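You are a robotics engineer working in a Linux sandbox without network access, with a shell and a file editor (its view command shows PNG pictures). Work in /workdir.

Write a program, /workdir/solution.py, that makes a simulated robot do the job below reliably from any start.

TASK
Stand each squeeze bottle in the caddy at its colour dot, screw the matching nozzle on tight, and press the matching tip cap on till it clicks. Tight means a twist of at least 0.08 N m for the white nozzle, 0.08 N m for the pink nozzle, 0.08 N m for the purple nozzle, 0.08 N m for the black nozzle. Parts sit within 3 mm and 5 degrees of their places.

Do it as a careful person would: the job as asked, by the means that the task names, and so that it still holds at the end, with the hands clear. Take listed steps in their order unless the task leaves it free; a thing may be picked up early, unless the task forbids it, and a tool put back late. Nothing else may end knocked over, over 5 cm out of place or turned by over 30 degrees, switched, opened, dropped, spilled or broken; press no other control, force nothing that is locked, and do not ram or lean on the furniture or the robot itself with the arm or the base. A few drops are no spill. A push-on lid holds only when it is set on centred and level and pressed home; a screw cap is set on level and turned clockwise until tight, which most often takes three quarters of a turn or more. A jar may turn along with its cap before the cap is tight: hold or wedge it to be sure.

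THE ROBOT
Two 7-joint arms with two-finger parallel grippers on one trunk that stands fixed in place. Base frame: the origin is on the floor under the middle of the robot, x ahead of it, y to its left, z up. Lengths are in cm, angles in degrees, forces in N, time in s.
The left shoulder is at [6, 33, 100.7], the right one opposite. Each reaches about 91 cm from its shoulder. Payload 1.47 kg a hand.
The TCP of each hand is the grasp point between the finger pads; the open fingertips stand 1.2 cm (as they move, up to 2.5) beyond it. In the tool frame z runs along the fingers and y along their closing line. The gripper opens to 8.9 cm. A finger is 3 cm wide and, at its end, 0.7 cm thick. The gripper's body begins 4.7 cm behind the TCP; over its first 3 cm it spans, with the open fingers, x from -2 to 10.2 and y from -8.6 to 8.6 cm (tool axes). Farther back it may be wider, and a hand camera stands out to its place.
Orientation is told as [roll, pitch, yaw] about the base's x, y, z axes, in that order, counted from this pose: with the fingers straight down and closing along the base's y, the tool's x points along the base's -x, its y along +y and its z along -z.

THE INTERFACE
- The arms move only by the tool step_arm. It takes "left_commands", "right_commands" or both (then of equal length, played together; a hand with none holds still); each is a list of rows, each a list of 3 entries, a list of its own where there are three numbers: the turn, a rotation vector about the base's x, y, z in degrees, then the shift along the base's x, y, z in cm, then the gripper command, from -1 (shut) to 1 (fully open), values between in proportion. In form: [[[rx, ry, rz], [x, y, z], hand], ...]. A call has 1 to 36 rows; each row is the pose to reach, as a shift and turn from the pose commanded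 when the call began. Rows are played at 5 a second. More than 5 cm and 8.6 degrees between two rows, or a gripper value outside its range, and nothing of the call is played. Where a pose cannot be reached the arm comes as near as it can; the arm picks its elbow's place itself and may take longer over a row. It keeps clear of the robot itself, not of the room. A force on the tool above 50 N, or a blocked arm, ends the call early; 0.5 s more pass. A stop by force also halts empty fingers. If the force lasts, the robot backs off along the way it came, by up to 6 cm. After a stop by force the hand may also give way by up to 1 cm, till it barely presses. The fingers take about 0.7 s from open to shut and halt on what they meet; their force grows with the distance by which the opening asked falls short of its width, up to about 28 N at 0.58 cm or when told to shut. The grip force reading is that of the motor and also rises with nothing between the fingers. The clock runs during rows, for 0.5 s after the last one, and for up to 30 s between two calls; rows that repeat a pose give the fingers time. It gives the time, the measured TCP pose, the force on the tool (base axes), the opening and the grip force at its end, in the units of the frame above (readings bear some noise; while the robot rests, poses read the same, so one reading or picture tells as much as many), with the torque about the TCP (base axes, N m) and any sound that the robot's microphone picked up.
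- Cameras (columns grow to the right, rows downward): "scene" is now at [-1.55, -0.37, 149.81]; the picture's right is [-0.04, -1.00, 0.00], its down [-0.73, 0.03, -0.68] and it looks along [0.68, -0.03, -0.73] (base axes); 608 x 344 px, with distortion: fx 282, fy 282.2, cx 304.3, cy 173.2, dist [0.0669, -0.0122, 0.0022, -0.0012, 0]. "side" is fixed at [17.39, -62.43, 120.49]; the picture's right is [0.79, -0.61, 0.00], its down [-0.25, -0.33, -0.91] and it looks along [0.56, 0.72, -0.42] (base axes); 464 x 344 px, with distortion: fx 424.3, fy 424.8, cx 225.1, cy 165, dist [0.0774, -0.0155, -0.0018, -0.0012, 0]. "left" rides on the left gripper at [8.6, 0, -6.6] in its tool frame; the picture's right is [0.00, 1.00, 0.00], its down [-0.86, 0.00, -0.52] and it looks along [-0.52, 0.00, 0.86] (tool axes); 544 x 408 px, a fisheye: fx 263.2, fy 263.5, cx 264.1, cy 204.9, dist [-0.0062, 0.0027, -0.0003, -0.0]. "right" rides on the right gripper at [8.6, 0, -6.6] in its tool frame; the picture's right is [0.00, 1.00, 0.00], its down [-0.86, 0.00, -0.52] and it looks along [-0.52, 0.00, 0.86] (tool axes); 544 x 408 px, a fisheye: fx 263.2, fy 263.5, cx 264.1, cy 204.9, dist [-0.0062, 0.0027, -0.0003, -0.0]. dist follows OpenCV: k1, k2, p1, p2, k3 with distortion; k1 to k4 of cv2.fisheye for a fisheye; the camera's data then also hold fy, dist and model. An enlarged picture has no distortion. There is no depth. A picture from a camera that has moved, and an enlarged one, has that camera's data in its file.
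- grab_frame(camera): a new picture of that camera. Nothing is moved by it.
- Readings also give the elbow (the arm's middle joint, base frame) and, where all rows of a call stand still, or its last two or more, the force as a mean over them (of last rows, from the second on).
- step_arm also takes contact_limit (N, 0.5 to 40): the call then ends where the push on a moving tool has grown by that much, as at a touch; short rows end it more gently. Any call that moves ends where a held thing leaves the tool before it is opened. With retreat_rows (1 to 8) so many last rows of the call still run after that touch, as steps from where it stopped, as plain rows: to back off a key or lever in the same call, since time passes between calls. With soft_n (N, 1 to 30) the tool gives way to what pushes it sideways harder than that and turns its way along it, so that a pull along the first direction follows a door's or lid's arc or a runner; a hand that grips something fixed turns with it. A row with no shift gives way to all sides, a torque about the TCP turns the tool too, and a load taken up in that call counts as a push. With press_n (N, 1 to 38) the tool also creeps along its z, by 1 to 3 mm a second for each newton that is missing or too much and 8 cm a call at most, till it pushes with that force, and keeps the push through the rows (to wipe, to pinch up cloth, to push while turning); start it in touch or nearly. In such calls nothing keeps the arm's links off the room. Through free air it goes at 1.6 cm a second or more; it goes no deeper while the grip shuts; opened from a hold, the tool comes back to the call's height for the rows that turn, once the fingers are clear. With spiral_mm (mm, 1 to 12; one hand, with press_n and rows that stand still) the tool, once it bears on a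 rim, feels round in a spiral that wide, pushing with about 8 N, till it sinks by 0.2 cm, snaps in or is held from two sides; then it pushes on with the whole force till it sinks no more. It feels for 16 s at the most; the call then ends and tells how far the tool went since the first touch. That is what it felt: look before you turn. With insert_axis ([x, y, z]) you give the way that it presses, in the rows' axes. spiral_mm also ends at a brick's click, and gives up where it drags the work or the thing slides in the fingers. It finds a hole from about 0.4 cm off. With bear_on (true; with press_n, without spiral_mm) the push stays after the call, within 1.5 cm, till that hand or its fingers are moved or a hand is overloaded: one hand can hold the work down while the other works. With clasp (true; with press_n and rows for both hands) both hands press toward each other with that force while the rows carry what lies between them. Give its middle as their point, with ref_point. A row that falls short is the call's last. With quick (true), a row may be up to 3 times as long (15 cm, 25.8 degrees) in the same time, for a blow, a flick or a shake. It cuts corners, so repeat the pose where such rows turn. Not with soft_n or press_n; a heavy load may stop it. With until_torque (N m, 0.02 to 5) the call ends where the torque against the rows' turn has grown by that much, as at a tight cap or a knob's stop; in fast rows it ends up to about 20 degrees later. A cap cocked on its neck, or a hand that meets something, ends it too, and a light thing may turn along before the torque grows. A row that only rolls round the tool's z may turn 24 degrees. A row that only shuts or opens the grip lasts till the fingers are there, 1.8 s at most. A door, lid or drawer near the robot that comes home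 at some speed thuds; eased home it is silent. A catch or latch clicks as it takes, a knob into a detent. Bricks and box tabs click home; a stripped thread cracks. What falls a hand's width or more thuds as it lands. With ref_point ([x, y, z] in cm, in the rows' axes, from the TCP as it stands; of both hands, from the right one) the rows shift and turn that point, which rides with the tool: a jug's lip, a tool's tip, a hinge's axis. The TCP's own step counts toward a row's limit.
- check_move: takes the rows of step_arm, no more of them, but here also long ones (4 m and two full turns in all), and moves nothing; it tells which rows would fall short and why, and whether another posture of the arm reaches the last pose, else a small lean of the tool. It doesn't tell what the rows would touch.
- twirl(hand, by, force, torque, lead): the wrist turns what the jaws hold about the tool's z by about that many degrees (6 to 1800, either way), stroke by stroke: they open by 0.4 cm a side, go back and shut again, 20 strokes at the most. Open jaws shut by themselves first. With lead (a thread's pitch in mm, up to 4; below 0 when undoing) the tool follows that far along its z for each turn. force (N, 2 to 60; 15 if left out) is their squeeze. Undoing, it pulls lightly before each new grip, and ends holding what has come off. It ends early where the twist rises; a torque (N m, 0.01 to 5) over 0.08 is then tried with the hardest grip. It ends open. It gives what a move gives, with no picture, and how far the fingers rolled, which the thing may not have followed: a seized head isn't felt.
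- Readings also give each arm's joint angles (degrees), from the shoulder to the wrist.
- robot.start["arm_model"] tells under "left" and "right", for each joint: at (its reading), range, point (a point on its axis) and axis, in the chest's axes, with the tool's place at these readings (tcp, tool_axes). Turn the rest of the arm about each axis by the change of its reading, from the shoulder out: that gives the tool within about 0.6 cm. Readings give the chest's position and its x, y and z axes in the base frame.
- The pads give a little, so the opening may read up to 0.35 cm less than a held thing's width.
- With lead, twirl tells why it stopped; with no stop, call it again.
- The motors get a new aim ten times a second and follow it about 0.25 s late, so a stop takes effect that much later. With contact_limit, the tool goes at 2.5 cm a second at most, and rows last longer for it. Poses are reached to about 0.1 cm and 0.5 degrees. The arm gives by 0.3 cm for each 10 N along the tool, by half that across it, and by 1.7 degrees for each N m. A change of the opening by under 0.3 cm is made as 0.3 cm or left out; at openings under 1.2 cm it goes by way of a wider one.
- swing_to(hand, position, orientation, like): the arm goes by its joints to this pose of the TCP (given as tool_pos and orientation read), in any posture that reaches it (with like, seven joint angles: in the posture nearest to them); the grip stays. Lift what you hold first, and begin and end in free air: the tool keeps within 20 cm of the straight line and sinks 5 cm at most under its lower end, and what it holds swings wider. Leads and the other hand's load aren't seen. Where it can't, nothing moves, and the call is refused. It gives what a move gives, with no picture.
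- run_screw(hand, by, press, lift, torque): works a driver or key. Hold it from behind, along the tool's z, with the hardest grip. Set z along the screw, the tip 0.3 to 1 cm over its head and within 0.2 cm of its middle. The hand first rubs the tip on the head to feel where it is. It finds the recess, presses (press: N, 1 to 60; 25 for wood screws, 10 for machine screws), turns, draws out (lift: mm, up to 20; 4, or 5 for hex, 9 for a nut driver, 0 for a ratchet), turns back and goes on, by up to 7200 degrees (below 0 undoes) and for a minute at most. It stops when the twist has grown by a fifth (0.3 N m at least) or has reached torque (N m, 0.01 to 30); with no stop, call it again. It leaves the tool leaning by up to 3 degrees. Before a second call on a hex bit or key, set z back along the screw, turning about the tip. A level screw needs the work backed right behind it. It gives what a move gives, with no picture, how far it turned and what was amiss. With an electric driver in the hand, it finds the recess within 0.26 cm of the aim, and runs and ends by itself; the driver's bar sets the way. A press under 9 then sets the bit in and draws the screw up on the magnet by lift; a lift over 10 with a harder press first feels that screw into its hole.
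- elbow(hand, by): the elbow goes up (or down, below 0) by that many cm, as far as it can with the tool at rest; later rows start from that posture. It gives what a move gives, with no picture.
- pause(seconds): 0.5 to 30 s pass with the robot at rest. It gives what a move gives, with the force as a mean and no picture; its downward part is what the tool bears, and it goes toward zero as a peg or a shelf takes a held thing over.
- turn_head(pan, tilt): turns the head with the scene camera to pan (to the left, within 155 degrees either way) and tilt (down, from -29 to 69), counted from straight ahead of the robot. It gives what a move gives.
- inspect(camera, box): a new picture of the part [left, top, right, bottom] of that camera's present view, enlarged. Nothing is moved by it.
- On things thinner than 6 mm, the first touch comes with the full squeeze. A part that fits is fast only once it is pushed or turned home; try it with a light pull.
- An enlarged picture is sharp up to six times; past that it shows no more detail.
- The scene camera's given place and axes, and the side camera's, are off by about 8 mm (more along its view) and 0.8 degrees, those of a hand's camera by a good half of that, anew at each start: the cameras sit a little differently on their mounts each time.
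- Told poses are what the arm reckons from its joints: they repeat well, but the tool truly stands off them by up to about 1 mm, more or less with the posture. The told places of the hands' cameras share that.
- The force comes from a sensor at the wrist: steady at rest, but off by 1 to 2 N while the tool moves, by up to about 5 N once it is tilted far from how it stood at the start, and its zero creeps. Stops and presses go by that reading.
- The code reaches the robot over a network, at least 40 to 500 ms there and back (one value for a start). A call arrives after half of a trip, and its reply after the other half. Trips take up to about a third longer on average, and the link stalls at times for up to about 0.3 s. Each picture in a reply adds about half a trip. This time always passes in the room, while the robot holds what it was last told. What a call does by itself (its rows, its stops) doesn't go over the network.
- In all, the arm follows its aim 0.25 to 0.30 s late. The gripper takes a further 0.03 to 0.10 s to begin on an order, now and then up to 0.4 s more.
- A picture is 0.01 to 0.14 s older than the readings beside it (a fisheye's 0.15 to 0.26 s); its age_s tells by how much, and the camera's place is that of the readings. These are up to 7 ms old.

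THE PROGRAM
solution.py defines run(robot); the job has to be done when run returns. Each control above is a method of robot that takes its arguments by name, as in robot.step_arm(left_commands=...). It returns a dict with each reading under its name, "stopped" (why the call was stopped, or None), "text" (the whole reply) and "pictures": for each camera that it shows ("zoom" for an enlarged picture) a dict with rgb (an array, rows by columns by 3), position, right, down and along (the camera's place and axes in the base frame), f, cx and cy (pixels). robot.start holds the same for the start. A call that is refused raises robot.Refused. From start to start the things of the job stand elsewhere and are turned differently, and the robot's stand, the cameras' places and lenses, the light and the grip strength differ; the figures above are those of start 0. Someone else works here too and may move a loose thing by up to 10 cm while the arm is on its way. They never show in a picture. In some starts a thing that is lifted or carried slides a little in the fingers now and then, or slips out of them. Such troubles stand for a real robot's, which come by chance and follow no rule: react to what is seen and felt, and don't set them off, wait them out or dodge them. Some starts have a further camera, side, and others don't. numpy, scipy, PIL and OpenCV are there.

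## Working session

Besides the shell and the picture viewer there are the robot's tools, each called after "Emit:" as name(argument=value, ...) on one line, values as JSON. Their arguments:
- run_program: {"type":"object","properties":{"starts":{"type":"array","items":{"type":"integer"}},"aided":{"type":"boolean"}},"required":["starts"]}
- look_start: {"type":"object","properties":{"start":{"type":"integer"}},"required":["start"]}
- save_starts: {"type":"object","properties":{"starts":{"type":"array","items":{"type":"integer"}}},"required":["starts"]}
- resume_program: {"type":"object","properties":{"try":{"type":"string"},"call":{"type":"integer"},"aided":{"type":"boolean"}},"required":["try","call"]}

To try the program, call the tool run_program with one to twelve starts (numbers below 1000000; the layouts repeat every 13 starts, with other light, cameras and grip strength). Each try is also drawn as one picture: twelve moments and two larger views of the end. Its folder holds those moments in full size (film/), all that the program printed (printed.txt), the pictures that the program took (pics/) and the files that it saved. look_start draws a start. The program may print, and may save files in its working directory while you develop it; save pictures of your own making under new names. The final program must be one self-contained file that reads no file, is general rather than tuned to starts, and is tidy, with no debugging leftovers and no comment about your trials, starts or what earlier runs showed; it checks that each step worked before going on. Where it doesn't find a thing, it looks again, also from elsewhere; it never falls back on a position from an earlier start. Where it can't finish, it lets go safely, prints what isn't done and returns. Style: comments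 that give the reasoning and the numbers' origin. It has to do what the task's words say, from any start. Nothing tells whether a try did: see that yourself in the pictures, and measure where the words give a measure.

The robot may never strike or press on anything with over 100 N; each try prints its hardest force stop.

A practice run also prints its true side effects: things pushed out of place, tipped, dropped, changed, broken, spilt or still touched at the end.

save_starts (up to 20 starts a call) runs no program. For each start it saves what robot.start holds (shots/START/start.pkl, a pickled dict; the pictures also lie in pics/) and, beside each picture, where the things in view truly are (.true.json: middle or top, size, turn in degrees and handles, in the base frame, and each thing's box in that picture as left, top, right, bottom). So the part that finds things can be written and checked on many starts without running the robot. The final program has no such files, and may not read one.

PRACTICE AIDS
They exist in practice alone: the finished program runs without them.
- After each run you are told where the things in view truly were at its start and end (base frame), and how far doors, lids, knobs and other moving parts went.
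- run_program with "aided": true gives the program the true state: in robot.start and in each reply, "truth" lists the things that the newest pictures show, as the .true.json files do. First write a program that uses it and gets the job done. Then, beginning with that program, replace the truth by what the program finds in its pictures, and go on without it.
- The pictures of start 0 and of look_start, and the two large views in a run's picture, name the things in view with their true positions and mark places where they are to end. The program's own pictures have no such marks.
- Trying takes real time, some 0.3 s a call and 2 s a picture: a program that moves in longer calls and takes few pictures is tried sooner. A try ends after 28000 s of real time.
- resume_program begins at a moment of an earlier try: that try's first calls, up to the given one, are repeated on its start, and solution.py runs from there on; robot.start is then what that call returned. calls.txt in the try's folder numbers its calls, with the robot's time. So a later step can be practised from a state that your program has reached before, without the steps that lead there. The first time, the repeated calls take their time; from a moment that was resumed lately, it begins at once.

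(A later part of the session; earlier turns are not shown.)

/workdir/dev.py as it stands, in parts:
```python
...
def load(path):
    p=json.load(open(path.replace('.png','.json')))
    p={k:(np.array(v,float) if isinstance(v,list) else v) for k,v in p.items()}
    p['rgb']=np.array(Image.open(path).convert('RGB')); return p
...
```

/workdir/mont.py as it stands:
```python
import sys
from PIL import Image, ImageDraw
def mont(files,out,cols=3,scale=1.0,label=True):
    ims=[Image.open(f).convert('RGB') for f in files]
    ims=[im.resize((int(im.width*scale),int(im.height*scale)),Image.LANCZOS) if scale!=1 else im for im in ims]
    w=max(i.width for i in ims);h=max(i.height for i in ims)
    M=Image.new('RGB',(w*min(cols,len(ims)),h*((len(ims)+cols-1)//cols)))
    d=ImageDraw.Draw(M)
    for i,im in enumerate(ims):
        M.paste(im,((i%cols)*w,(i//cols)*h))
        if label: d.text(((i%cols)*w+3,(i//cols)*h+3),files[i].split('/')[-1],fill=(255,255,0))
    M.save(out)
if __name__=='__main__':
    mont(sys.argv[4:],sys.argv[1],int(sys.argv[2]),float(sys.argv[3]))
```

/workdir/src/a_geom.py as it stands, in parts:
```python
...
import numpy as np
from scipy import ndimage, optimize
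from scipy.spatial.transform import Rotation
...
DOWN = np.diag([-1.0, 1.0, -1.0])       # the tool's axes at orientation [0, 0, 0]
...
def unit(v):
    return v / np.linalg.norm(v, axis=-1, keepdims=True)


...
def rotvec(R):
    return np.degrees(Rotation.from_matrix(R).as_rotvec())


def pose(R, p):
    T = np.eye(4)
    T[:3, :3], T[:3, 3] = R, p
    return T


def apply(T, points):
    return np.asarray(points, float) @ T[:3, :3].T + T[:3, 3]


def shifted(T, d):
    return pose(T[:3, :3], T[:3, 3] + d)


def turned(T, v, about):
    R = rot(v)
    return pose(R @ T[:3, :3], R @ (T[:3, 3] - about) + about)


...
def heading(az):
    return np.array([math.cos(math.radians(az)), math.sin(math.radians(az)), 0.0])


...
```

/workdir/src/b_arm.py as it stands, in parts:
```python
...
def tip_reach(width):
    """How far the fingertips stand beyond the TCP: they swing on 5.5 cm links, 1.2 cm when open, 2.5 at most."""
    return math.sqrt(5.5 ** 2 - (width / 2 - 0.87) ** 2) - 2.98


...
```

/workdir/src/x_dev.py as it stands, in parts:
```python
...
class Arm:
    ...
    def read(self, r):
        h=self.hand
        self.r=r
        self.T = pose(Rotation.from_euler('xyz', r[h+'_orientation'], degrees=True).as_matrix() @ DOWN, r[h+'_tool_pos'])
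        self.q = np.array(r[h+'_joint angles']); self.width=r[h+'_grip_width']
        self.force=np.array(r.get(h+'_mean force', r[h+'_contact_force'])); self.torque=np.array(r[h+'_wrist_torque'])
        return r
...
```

View /workdir/v/fing.png

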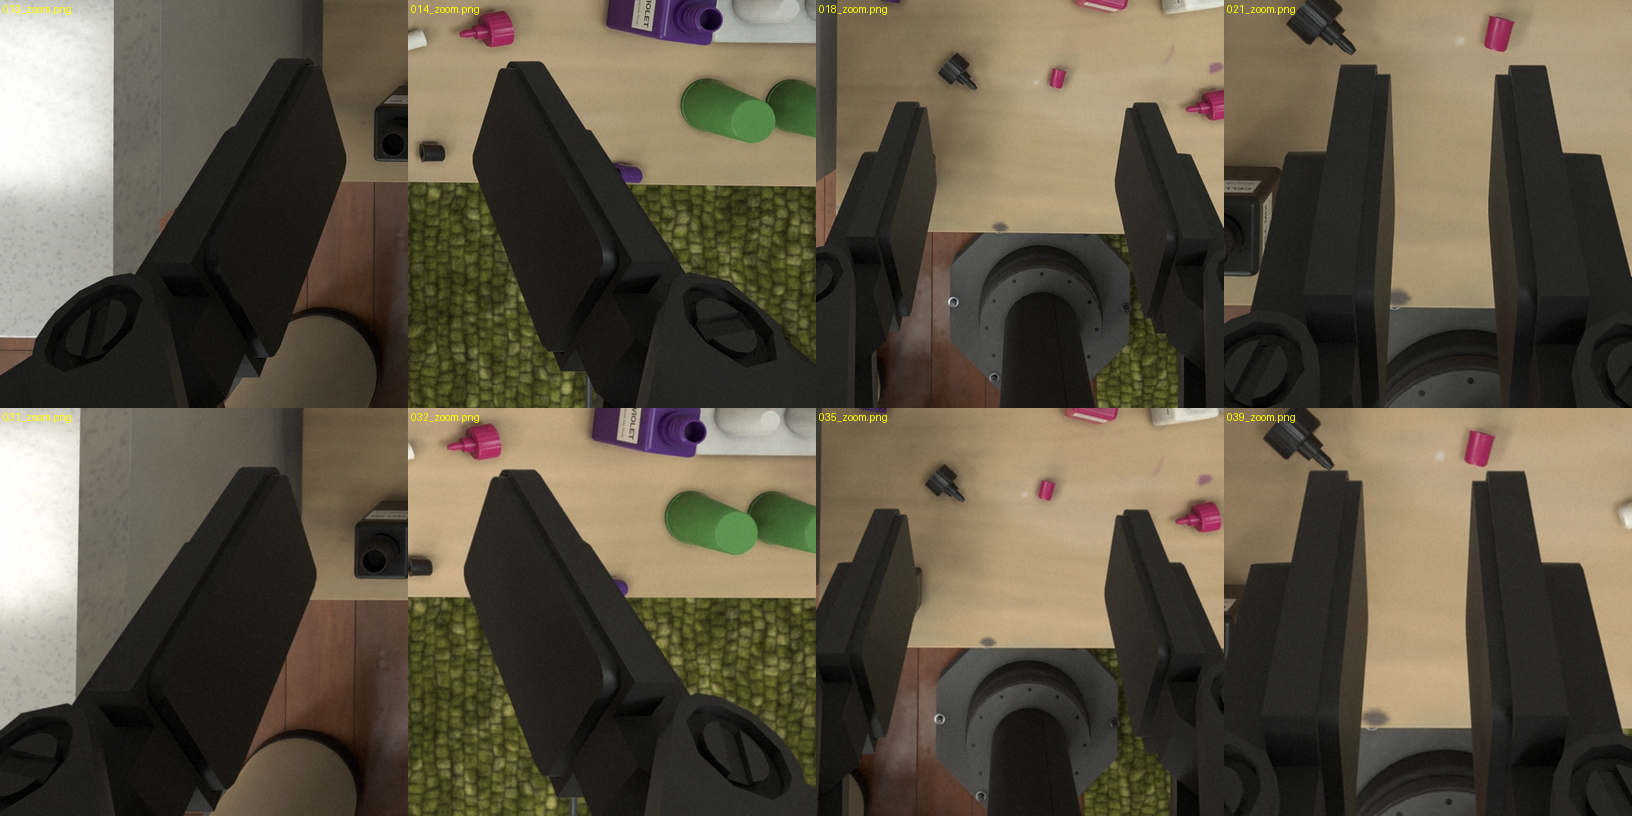

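```bash
cd /workdir; cat > t3.py <<'E'
import pickle, numpy as np
exec(open('src/a_geom.py').read())
np.set_printoptions(precision=2,suppress=True,linewidth=170)
def cam(p): return pose(np.array([p['right'],p['down'],p['along']]).T,p['position'])
N=pose(np.array([[0,1,0],[-.857,0,-.515],[-.515,0,.857]]).T,[8.6,0,-6.6])
for s in range(6):
    d=pickle.load(open(f'runs/013_start{s}/data.pkl','rb'))
    st=d['start']
    for h in ('right','left'):
        T=pose(Rotation.from_euler('xyz', st[h+'_orientation'], degrees=True).as_matrix() @ DOWN, st[h+'_tool_pos'])
        M=np.linalg.inv(T)@cam(st['pictures'][h]); out=[np.r_[M[:3,3],rotvec(M[:3,:3]@N[:3,:3].T)]]
        for sh in d['shots']:
            if sh['hand']==h:
                M=np.linalg.inv(sh['T'])@cam(sh['pic']); out.append(np.r_[M[:3,3],rotvec(M[:3,:3]@N[:3,:3].T)])
        print(s,h,out[0],out[1],out[-1])
E
python t3.py; cat runs/013_start0/pics/013_zoom.json
```

```text
0 right [ 8.56 -0.09 -6.61  0.05 -0.11  0.  ] [ 8.7   0.09 -6.58 -0.09 -0.21 -0.05] [ 8.71  0.09 -6.59 -0.1  -0.21 -0.05]
0 left [ 8.64  0.08 -6.61  0.08 -0.1  -0.02] [ 8.64 -0.09 -6.63 -0.04 -0.13 -0.07] [ 8.64 -0.09 -6.63 -0.04 -0.13 -0.07]
1 right [ 8.59 -0.04 -6.63  0.02 -0.14 -0.03] [ 8.68  0.07 -6.57 -0.   -0.15 -0.05] [ 8.69  0.07 -6.57  0.   -0.14 -0.05]
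1 left [ 8.64  0.08 -6.63  0.03 -0.1   0.03] [ 8.64 -0.09 -6.61 -0.04 -0.17 -0.02] [ 8.64 -0.09 -6.61 -0.03 -0.18 -0.02]
2 right [ 8.72  0.06 -6.6   0.03 -0.14  0.  ] [ 8.54 -0.09 -6.67  0.04 -0.16 -0.07] [ 8.55 -0.09 -6.67  0.03 -0.16 -0.07]
2 left [ 8.6  -0.1  -6.58  0.01 -0.09 -0.01] [ 8.65  0.14 -6.57 -0.02 -0.2  -0.03] [ 8.64  0.13 -6.58 -0.02 -0.19 -0.03]
3 right [ 8.58  0.05 -6.35  0.02 -0.12 -0.05] [ 8.42 -0.04 -6.38  0.08 -0.15 -0.13] [ 8.39 -0.05 -6.38 -0.02 -0.21 -0.13]
3 left [ 8.6  -0.13 -6.61  0.08 -0.04 -0.09] [ 8.62  0.13 -6.57  0.05 -0.18 -0.12] [ 8.66  0.09 -6.58 -0.03 -0.19 -0.08]
4 right [ 8.62 -0.13 -6.63 -0.01 -0.12 -0.05] [ 8.65  0.13 -6.58 -0.02 -0.14  0.03] [ 8.65  0.13 -6.59 -0.02 -0.14  0.03]
4 left [ 8.57  0.09 -6.58 -0.06 -0.18  0.02] [ 8.7  -0.09 -6.57 -0.   -0.1  -0.03] [ 8.68 -0.1  -6.53  0.01 -0.1  -0.03]
5 right [ 8.57  0.01 -6.63 -0.1  -0.16  0.09] [ 8.7   0.03 -6.57  0.09 -0.08  0.11] [ 8.69  0.03 -6.57  0.09 -0.08  0.11]
5 left [ 8.7   0.07 -6.59 -0.09 -0.14  0.02] [ 8.57 -0.07 -6.63  0.05 -0.06  0.12] [ 8.58 -0.09 -6.64  0.08 -0.11  0.11]
{"position": [66.11, 4.94, 116.03], "right": [0.006, -1.0, 0.0003], "down": [-1.0, -0.006, 0.0038], "along": [-0.0038, -0.0003, -1.0], "f": 737.5, "cx": 728.0, "cy": -67.9, "age_s": 0.192}
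```

```bash
cd /workdir; ls runs/004_start0/pics/*.png | xargs -n1 basename | tr '\n' ' '; ls runs/005_start0/pics/*.png runs/007_start0/pics/*.png runs/011_start0/pics/*.png| sed 's/runs.//; s/_start0.pics//' | tr '\n' ' '; python mont.py v/m.png 3 0.9 runs/004_start0/pics/{006,009,013,010,015}_zoom.png runs/005_start0/pics/050_zoom.png
```

```text
000_left.png 000_right.png 000_scene.png 000_side.png 004_right.png 005_zoom.png 006_zoom.png 008_right.png 009_zoom.png 010_zoom.png 012_right.png 013_zoom.png 015_zoom.png 017_right.png 018_zoom.png 019_zoom.png 023_right.png 028_right.png 032_right.png 037_right.png 005/000_left.png 005/000_right.png 005/000_scene.png 005/000_side.png 005/008_right.png 005/013_right.png 005/014_zoom.png 005/019_right.png 005/020_zoom.png 005/027_right.png 005/032_right.png 005/033_zoom.png 005/038_right.png 005/039_zoom.png 005/049_right.png 005/050_zoom.png 007/064_side.png 007/065_zoom.png 007/066_zoom.png 007/067_right.png 007/068_zoom.png 007/069_zoom.png 007/072_zoom.png 007/081_zoom.png 007/083_zoom.png 011/209_right.png 011/212_zoom.png 011/221_zoom.png 011/222_zoom.png 011/224_zoom.png 011/238_zoom.png 011/239_zoom.png 
```

View /workdir/v/m.png

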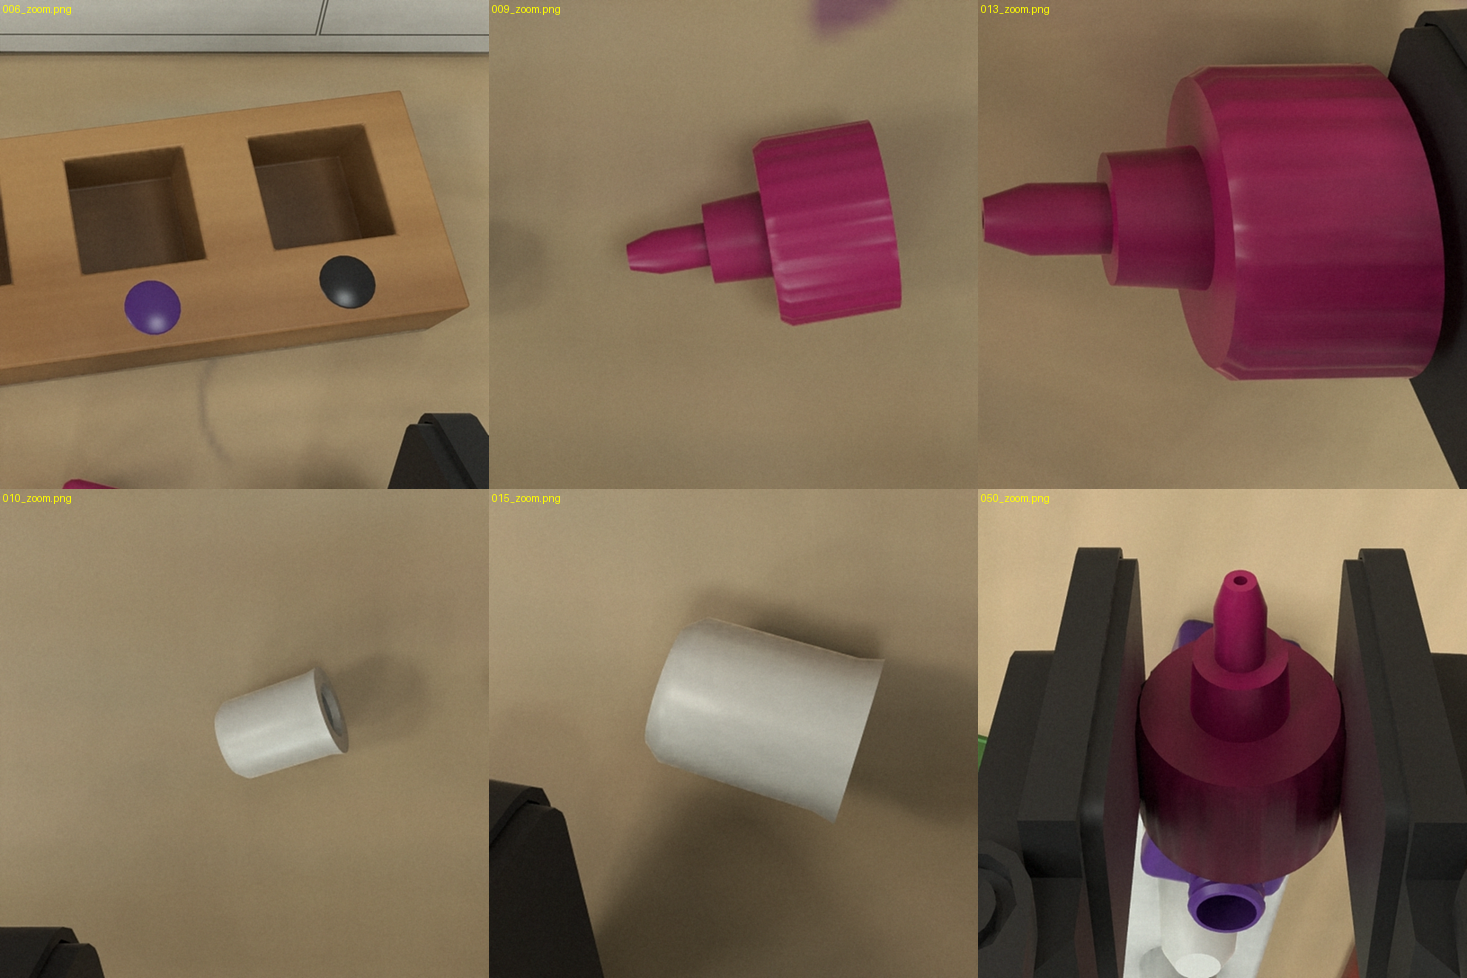

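```bash
cd /workdir; sed -i 's/^from scipy import ndimage, optimize/from scipy import ndimage, sparse, spatial/' src/a_geom.py
cat > src/c_fit.py <<'E'
# ---------------------------------------------------------------- fitting shapes to pictures

class View:
    """An enlarged, hence undistorted, picture with its camera's pose (axes: right, down, along)."""

    def __init__(self, picture, camera):
        self.rgb = picture["rgb"].astype(np.float32)
        self.smooth = cv2.GaussianBlur(self.rgb, (0, 0), 0.9)
        self.f, self.centre = picture["f"], np.array([picture["cx"], picture["cy"]])
        self.camera = camera

    @property
    def eye(self):
        return self.camera[:3, 3]

    def project(self, points):
        p = (np.asarray(points) - self.eye) @ self.camera[:3, :3]
        return self.centre + self.f * p[..., :2] / np.maximum(p[..., 2:], 0.5)

    def shows(self, uv, border=3):
        return np.all((uv > border) & (uv < np.array(self.rgb.shape[1::-1]) - 1 - border), axis=-1)

    def scale(self, point):
        """Pixels to the centimetre at that point."""
        return self.f / ((point - self.eye) @ self.camera[:3, 2])


def sample(image, uv):
    return cv2.remap(image, uv.astype(np.float32), None, cv2.INTER_LINEAR, borderMode=cv2.BORDER_REPLICATE)


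class Piece:
    """A convex piece of a thing. A flat one stands for a rim or a mark, and hides nothing."""

    def __init__(self, points):
        self.points = np.array(points, float)
        flat = np.ptp(self.points, axis=0).min() < 1e-6
        self.planes = None if flat else np.unique(spatial.ConvexHull(self.points).equations.round(4), axis=0)

    def hides(self, eye, points):
        if self.planes is None:
            return np.zeros(len(points), bool)
        normals, offsets = self.planes[:, :3].T, self.planes[:, 3] + 0.012      # shrunk, so as not to hide its own rims
        a, b = eye @ normals + offsets, points @ normals + offsets
        t = a / (a - b + 1e-12)
        return np.where(a > b, t, 0).max(1).clip(0) < np.where(a > b, 1, t).min(1).clip(max=1)


def lathe(*rings, at=(0, 0)):
    """A turned piece from its (radius, height) rings."""
    return Piece([np.r_[at, z] + r * heading(a) for r, z in rings for a in range(0, 360, 10)])


def cuboid(xs, ys, zs):
    return Piece(list(itertools.product(xs, ys, zs)))


def outline(view, T, shape, screens=()):
    """Points, in the shape's own frame, on the visible outlines of its pieces, and their outward normals in the
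    picture. `screens` are (pose, shape) pairs that may stand in the way."""
    points, normals = [], []
    step = np.ptp(view.project(apply(T, np.vstack([p.points for p in shape]))), axis=0).max().clip(70, 500) / 70
    for piece in shape:
        uv = view.project(apply(T, piece.points))
        loop = cv2.convexHull(uv.astype(np.float32), returnPoints=False)[:, 0]
        sides = uv[np.roll(loop, -1)] - uv[loop]
        ends = np.r_[0, np.cumsum(np.linalg.norm(sides, axis=1))]
        s = np.arange(step / 2, ends[-1], step)
        i = np.searchsorted(ends, s) - 1
        share = ((s - ends[i]) / (ends[i + 1] - ends[i]))[:, None]
        points.append((1 - share) * piece.points[loop[i]] + share * piece.points[np.roll(loop, -1)[i]])
        normals.append(unit(sides[i])[:, ::-1] * [1, -1])
    points, normals = np.vstack(points), np.vstack(normals)
    world = apply(T, points)
    seen = view.shows(view.project(world))
    for at, pieces in [(T, shape), *screens]:
        back = np.linalg.inv(at)
        eye, there = apply(back, view.eye), apply(back, world)
        for piece in pieces:
            seen[seen] = ~piece.hides(eye, there[seen])
    return points[seen], normals[seen]


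def edges_across(view, uv, normals, reach):
    """Along each normal, at whole pixels from -reach to reach: how clear an edge lies there (0 to 1), and exactly where."""
    t = np.arange(-reach - 2, reach + 3)
    line = uv[:, None] + t[:, None] * normals[:, None]
    beside = normals[:, None, ::-1] * [1.5, -1.5]
    left, middle, right = (sample(view.smooth, line + k * beside) for k in (-1, 0, 1))
    mean = (left + middle + right) / 3
    across = np.linalg.norm(mean[:, 2:] - mean[:, :-2], axis=-1) / 2
    slant = np.linalg.norm(right - left, axis=-1)[:, 2:-2] / 3
    a, b, c = across[:, :-2], across[:, 1:-1], across[:, 2:]
    # Contrast counts against the brightness there, since edges on dark things are fainter.
    strength = (b - slant).clip(0) / (1.2 + mean[:, 2:-2].mean(-1) / 50)
    clear = np.where((b > a) & (b >= c), strength ** 2 / (1 + strength ** 2), 0)
    return clear, t[2:-2] + (0.5 * (c - a) / (2 * b - a - c + 1e-6)).clip(-0.5, 0.5)


def fit(T, sights, shifts, turns=(), pivot=(0, 0, 0)):
    """Move a shape from pose T till its outline lies on edges. `sights` are (view, shape, screens). It may move by
    about each of the `shifts` (vectors, cm) and `turns` (rotation vectors, degrees, about the shape's point `pivot`)
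    either way. Returns the pose, and how much of the outline lies on an edge (0 to 1)."""
    ways = np.array([np.r_[s, 0, 0, 0] for s in shifts] + [np.r_[0, 0, 0, r] for r in turns], float)
    n, pivot = len(ways), apply(T, pivot)
    trials = np.random.default_rng(0).uniform(-1, 1, (min(4000, 14 ** n), n))

    def moved(x):
        return shifted(turned(T, x @ ways[:, 3:], pivot), x @ ways[:, :3])

    def measure(x, spread):
        """How far each outline point moves along its normal with each freedom (pixels), and the edges near it."""
        now, parts = moved(x), []
        for view, shape, screens in sights:
            points, normals = outline(view, now, shape, screens)
            if len(points):
                uv = view.project(apply(now, points))
                J = [np.sum((view.project(apply(moved(x + d), points)) - uv) * normals, 1) * 100 for d in np.eye(n) / 100]
                parts.append((view, uv, normals, np.array(J).T))
        if sum(len(p[1]) for p in parts) < 20:
            return None
        J = np.vstack([p[3] for p in parts])
        reach = int(min(150, spread * np.abs(J).sum(1).max())) + 5
        clear, where = zip(*(edges_across(*p[:3], reach) for p in parts))
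        return J, reach, np.vstack(clear), np.vstack(where)

    x = np.zeros(n)
    # First a vote among many poses in a shrinking range, which stray edges cannot lead off ...
    for spread in (1.0, 0.5, 0.25, 0.1):
        found = measure(x, spread)
        if found is None:
            return T, 0.0
        J, reach, clear, _ = found
        slack = max(1.2, spread * np.linalg.norm(J, axis=1).mean() * len(trials) ** (-1 / n))
        t = np.arange(-int(2 * slack) - 1, int(2 * slack) + 2)
        near = np.max([np.roll(clear, k, 1) * math.exp(-0.5 * (k / slack) ** 2) for k in t], axis=0)
        steps = np.vstack([np.zeros(n), trials * spread])
        cells = np.rint(steps @ J.T + reach).astype(int).clip(0, 2 * reach)
        votes = near[np.arange(len(J)), cells].mean(1) - 0.03 * np.sum((x + steps) ** 2, 1)
        x = x + steps[votes.argmax()]
    # ... then least squares on the nearest edges.
    for slack in (2.5, 1.8, 1.3, 1.3):
        found = measure(x, 0)
        if found is None:
            return T, 0.0
        J, _, clear, where = found
        weights = clear * np.exp(-0.5 * (where / slack) ** 2)
        weight, miss = weights.max(1), where[np.arange(len(J)), weights.argmax(1)]
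        x = x + np.linalg.solve((J.T * weight) @ J + 20 * np.eye(n), J.T @ (weight * miss) - 20 * x)
    return moved(x), weight.mean()


E
cat > lib.py <<'E'
import pickle, glob, json, time, sys
from PIL import Image
for f in sorted(glob.glob('/workdir/src/[a-v]_*.py')): exec(compile(open(f).read(),f,'exec'))
np.set_printoptions(precision=2,suppress=True,linewidth=170)
import dev
def told(p): return pose(np.array([p['right'],p['down'],p['along']]).T,p['position'])
def draw(view,items,s=1,gamma=1.0):
    im=(255*(view.rgb/255)**gamma).astype(np.uint8); im=cv2.resize(im,None,fx=s,fy=s,interpolation=cv2.INTER_CUBIC)
    for T,shape,screens,*col in items:
        p,n=outline(view,T,shape,screens); uv=view.project(apply(T,p))
        for u,v in ((uv+.5)*s-.5).round().astype(int): im[v:v+1+(s>1),u:u+1+(s>1)]=col[0] if col else (0,255,0)
    return im
def sheet(ims,out,cols=3,texts=None,size=None):
    if size: ims=[cv2.resize(i,(size,size*i.shape[0]//i.shape[1]),interpolation=cv2.INTER_AREA) for i in ims]
    h=max(i.shape[0] for i in ims); w=max(i.shape[1] for i in ims)
    M=np.zeros((h*-(-len(ims)//cols),w*min(cols,len(ims)),3),np.uint8)
    for k,i in enumerate(ims):
        y,x=k//cols*h,k%cols*w; M[y:y+i.shape[0],x:x+i.shape[1]]=i
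        if texts: cv2.putText(M,texts[k],(x+3,y+13),0,0.42,(255,255,0),1,cv2.LINE_AA)
    Image.fromarray(M).save(out)
E
cat > t4.py <<'E'
exec(open('lib.py').read())
N=pose(np.array([[0,1,0],[-.8557,0,-.5174],[-.5174,0,.8557]]).T,[8.6,0,-6.6])
def fingers(w,g=(0.22,0.7,1.5,1.45,0.13,1.4,1.7,1.3)):
    a,b,hx,px,c,t,k,bx=g; tip=tip_reach(w); out=[]
    for s in (-1,1):
        out+=[cuboid((-hx,hx),(s*(w/2+a),s*(w/2+b)),(tip-4.5,tip)),cuboid((-px,px),(s*w/2,s*(w/2+a+.1)),(tip-4.4,tip-c)),cuboid((-bx,bx),(s*(w/2+a+.1),s*(w/2+t)),(tip-4.5,tip-k))]
    return out
d=pickle.load(open(f'runs/013_start1/data.pkl','rb'))
S=[(View(sh['pic'],N),fingers(sh['width']),()) for sh in d['shots'] if sh['tag']=='finger' and sh['hand']=='right']
t=time.time()
T,sc=fit(np.eye(4),S,np.eye(3)*0.9); print(T[:3,3],sc,time.time()-t)
T,sc=fit(T,S,np.eye(3)*0.2,np.eye(3)*1.2,pivot=(0,0,1)); print(T[:3,3],rotvec(T[:3,:3]),sc,time.time()-t)
sheet([draw(v,[(T,sh,())],s=1.5,gamma=.5) for v,sh,_ in S],'v/m.png',2)
E
python t4.py
```

```text
[ 0.28  0.22 -0.51] 0.3438420805902063 0.7403817176818848
[ 0.32  0.24 -0.51] [0.6  0.1  0.15] 0.38041860323428855 1.2703449726104736
```

View /workdir/v/m.png

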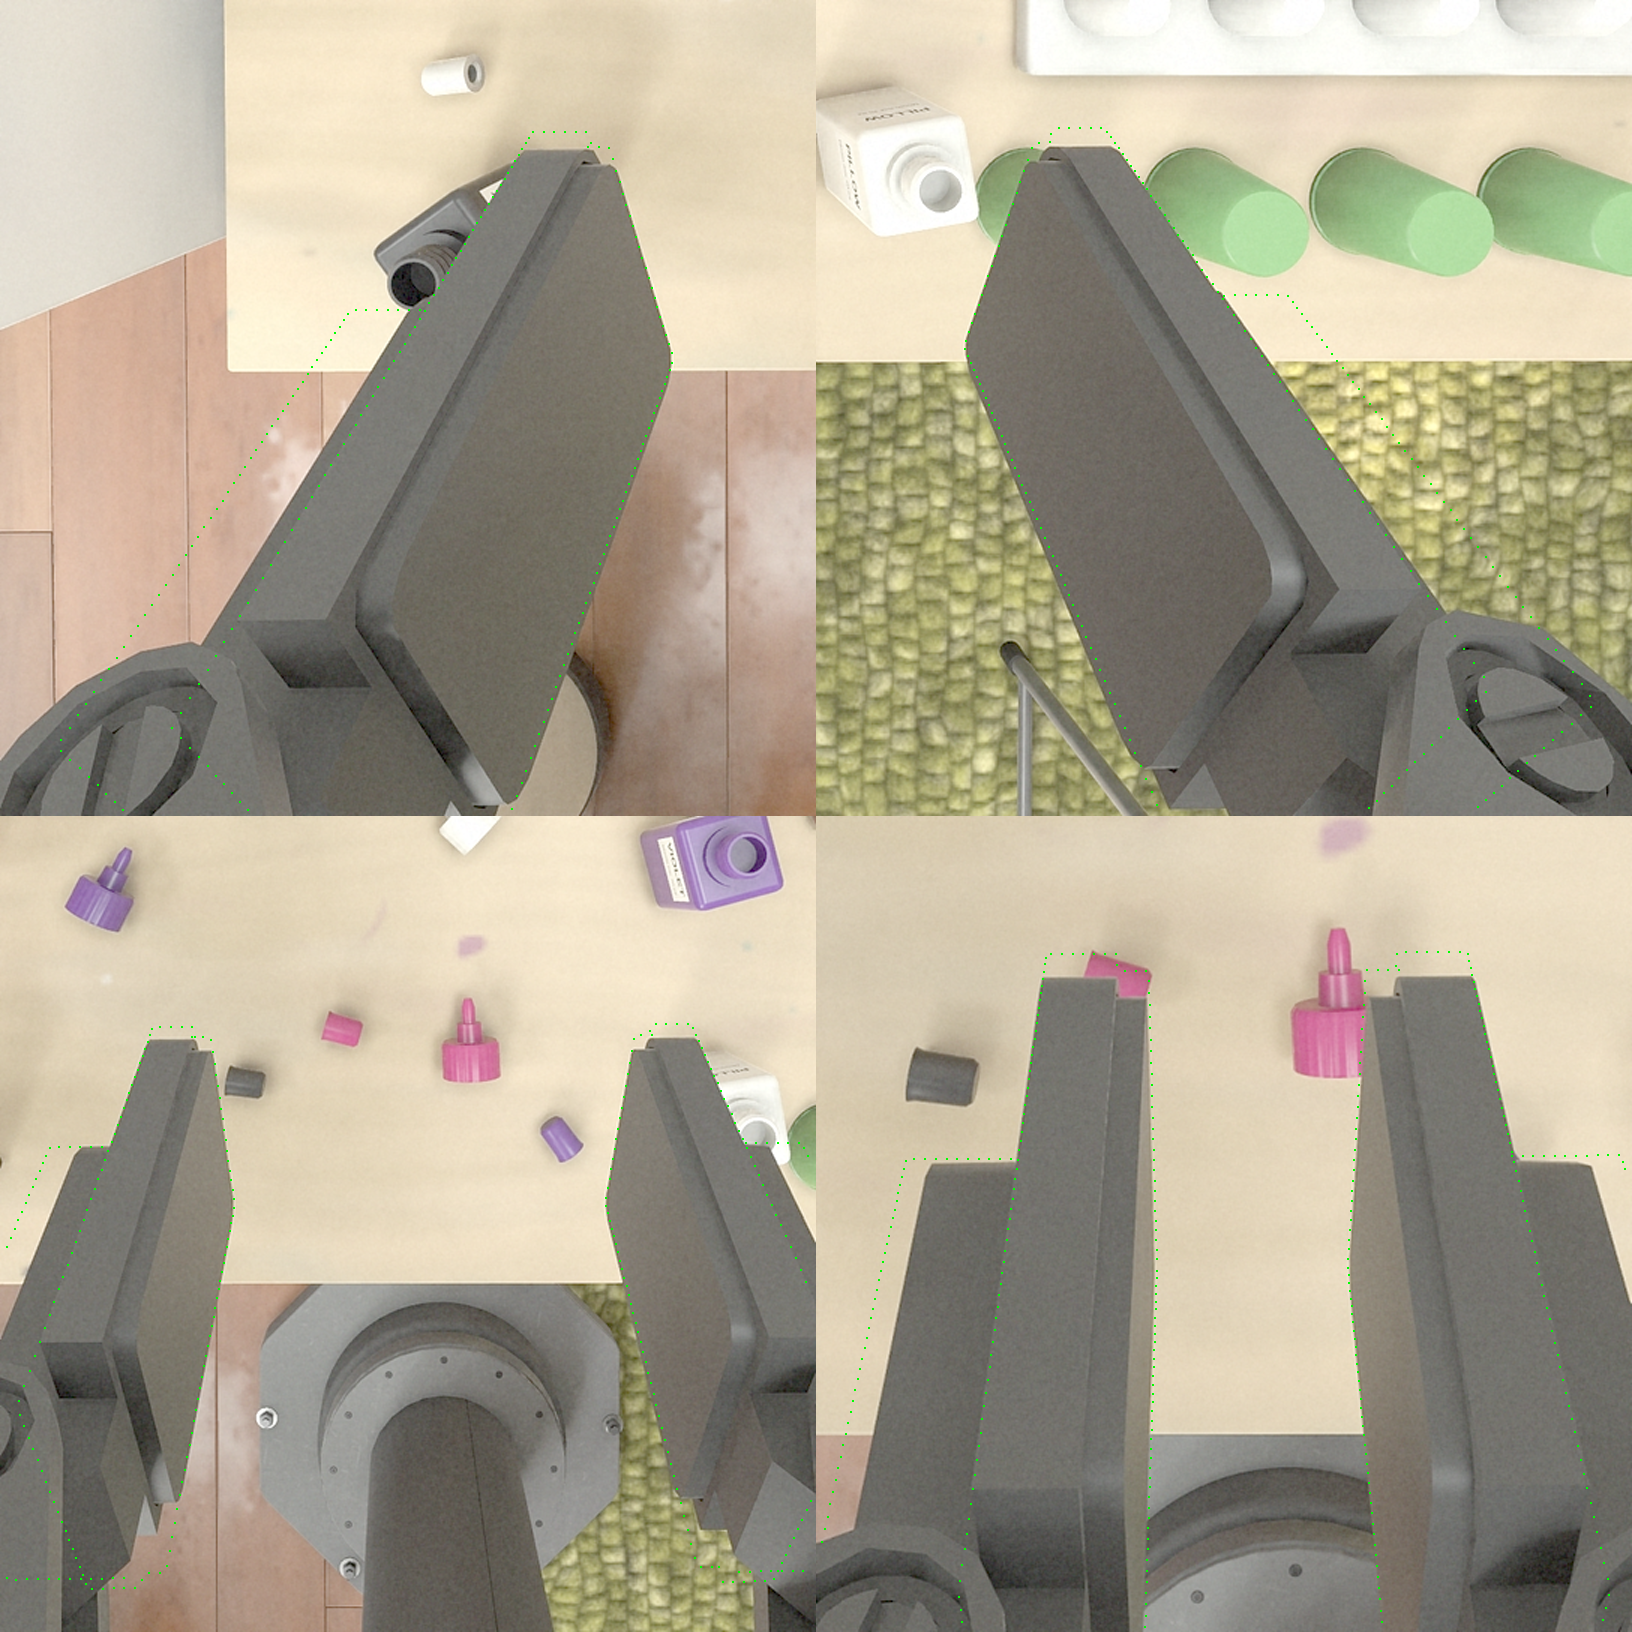

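```bash
cd /workdir; cat >> lib.py <<'E'
from scipy import optimize
def outline_idx(view,T,shape,screens=(),step=5):
    out=[];base=np.r_[0,np.cumsum([len(p.points) for p in shape])]; A=[];B=[];S=[];Nn=[]
    for k,piece in enumerate(shape):
        uv=view.project(apply(T,piece.points)); loop=cv2.convexHull(uv.astype(np.float32),returnPoints=False)[:,0]
        sides=uv[np.roll(loop,-1)]-uv[loop]; ends=np.r_[0,np.cumsum(np.linalg.norm(sides,axis=1))]
        s=np.arange(step/2,ends[-1],step); i=np.searchsorted(ends,s)-1
        A+=[base[k]+loop[i]];B+=[base[k]+np.roll(loop,-1)[i]];S+=[(s-ends[i])/(ends[i+1]-ends[i])];Nn+=[unit(sides[i])[:,::-1]*[1,-1]]
    A,B,S,Nn=np.concatenate(A),np.concatenate(B),np.concatenate(S)[:,None],np.vstack(Nn)
    P=np.vstack([p.points for p in shape]); world=apply(T,P[A]*(1-S)+P[B]*S); seen=view.shows(view.project(world))
    for at,pieces in [(T,shape),*screens]:
        back=np.linalg.inv(at); eye,there=apply(back,view.eye),apply(back,world)
        for piece in pieces: seen[seen]=~piece.hides(eye,there[seen])
    return A[seen],B[seen],S[seen],Nn[seen]
def bundle(build,g,sig,obs,Ts,tsig,slacks=(8,6,4,3,2,2,1.5,1.5)):
    """obs: (pose index, view, arg, screens); build(g,arg)->list of point arrays"""
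    g=np.array(g,float); g0=g.copy(); ng=len(g); Ts=list(Ts); sig=np.array(sig,float)
    for slack in slacks:
        H=np.diag(np.r_[1/sig**2,np.tile(1/np.array(tsig,float)**2,len(Ts))]); b=np.zeros(len(H)); b[:ng]=(g0-g)/sig**2; ws=[];rs=[]
        for k,view,arg,screens in obs:
            T=Ts[k]; A,B,S,Nn=outline_idx(view,T,[Piece(p) for p in build(g,arg)],screens)
            def uvs(g,T):
                P=np.vstack(build(g,arg)); return view.project(apply(T,P[A]*(1-S)+P[B]*S))
            uv=uvs(g,T); J=[np.sum((uvs(g+d,T)-uv)*Nn,1)*1e3 for d in np.eye(ng)*1e-3]
            J+=[np.sum((uvs(g,shifted(turned(T,d[3:],T[:3,3]),d[:3]))-uv)*Nn,1)*1e3 for d in np.eye(6)*1e-3]
            J=np.array(J).T; clear,where=edges_across(view,uv,Nn,int(3*slack)+2)
            W=clear*np.exp(-.5*(where/slack)**2); w=W.max(1); m=where[np.arange(len(J)),W.argmax(1)]
            ix=np.r_[np.arange(ng),ng+6*k+np.arange(6)]; H[np.ix_(ix,ix)]+=(J.T*w)@J; b[ix]+=J.T@(w*m); ws+=[w];rs+=[m]
        x=np.linalg.solve(H,b); g+=x[:ng]
        Ts=[shifted(turned(T,d[3:],T[:3,3]),d[:3]) for T,d in zip(Ts,x[ng:].reshape(-1,6))]
        w=np.concatenate(ws);r=np.concatenate(rs)
    print('score',w.mean().round(3),'rms',np.sqrt((w*r*r).sum()/w.sum()).round(2))
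    return g,np.sqrt(np.diag(np.linalg.inv(H)))[:ng],Ts
E
cat > t4.py <<'E'
exec(open('lib.py').read())
N=pose(np.array([[0,1,0],[-.8557,0,-.5174],[-.5174,0,.8557]]).T,[8.6,0,-6.6])
def plate(hx,ys,z0,z1,r):
    return np.array([(sx*(hx-r+r*math.cos(a)),y,z+sz*(r*math.sin(a)-r)) for y in ys for sx in(-1,1) for z,sz in((z0,-1),(z1,1)) for a in np.radians([0,22.5,45,67.5,90])])
def build(g,w):
    a,b,hx,r1,px,c,r2,L,t,k,bx,d89,d5,L1,f=g; tip=tip_reach(w)+(d89 if w>8 else d5 if w>4 else 0); out=[]
    for s in (-1,1):
        out+=[plate(hx,(s*(w/2+a),s*(w/2+b)),tip-L1,tip,r1),plate(px,(s*(w/2+f),s*(w/2+a+.1)),tip-L,tip-c,r2),np.array(list(itertools.product((-bx,bx),(s*(w/2+a+.1),s*(w/2+t)),(tip-4.0,tip-k))))]
    return out
g=[.22,.7,1.5,.3,1.45,.13,.3,4.4,1.4,1.7,.8,0,0,4.6,0]
obs=[];Ts=[];names=[]
for s in range(6):
    d=pickle.load(open(f'runs/013_start{s}/data.pkl','rb'))
    for h in ('right','left'):
        S=[(View(sh['pic'],N),sh['width']) for sh in d['shots'] if sh['tag']=='finger' and sh['hand']==h]
        T,sc=fit(np.eye(4),[(v,[Piece(p) for p in build(g,w)],()) for v,w in S],np.eye(3)*0.9)
        obs+=[(len(Ts),v,w,()) for v,w in S]; Ts.append(T); names.append((s,h))
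sig=np.full(len(g),.1); sig[-1]=1e-3
g,e,Ts=bundle(build,g,sig,obs,Ts,[1,1,1,2,2,2],(12,10,8,6,4,3,2,2,1.5,1.5))
print(dict(zip('a,b,hx,r1,px,c,r2,L,t,k,bx,d89,d5,L1,f'.split(','),g.round(3).tolist())),e*10)
for n,T in zip(names,Ts):
    M=np.linalg.inv(T)@N; print(n,M[:3,3]-N[:3,3],rotvec(M[:3,:3]@N[:3,:3].T))
pickle.dump({n:np.linalg.inv(T)@N for n,T in zip(names,Ts)},open('mounts.pkl','wb'))
sheet([draw(v,[(Ts[k],[Piece(p) for p in build(g,w)],())],s=1.2,gamma=.5) for k,v,w,_ in obs[8:12]],'v/m.png',2)
E
time python t4.py
```

```text
score 0.645 rms 0.69
{'a': 0.22, 'b': 0.703, 'hx': 1.629, 'r1': 0.465, 'px': 1.484, 'c': 0.131, 'r2': 0.329, 'L': 4.457, 't': 1.419, 'k': 1.582, 'bx': 0.758, 'd89': -0.034, 'd5': -0.004, 'L1': 4.52, 'f': 0.014} [0.01 0.   0.02 0.03 0.02 0.02 0.06 0.03 0.01 0.05 0.02 0.01 0.02 0.02 0.  ]
(0, 'right') [-0.13 -0.13 -0.22] [0.41 0.78 0.09]
(0, 'left') [-0.53  0.03  0.14] [-0.41  1.16 -0.53]
(1, 'right') [-0.27 -0.33  0.37] [-0.58  0.61 -0.23]
(1, 'left') [ 0.32 -0.2  -1.03] [-0.29  1.04 -0.2 ]
(2, 'right') [-0.37  0.06 -0.54] [-0.    1.3  -0.26]
(2, 'left') [ 0.01  0.27 -0.42] [0.33 1.05 0.08]
(3, 'right') [ 0.72  0.18 -1.08] [-0.35  0.84  0.15]
(3, 'left') [-0.29 -0.22 -0.64] [-0.04  0.72  0.34]
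(4, 'right') [-0.28  0.33 -0.06] [-0.06  0.8  -0.06]
(4, 'left') [-0.22  0.27 -0.42] [ 0.08  1.06 -0.19]
(5, 'right') [-0.47  0.17  0.83] [-0.02  1.61  0.61]
(5, 'left') [ 0.2   0.06 -0.04] [0.18 1.42 0.42]
real	0m12.074s
user	0m14.916s
sys	0m0.923s
```

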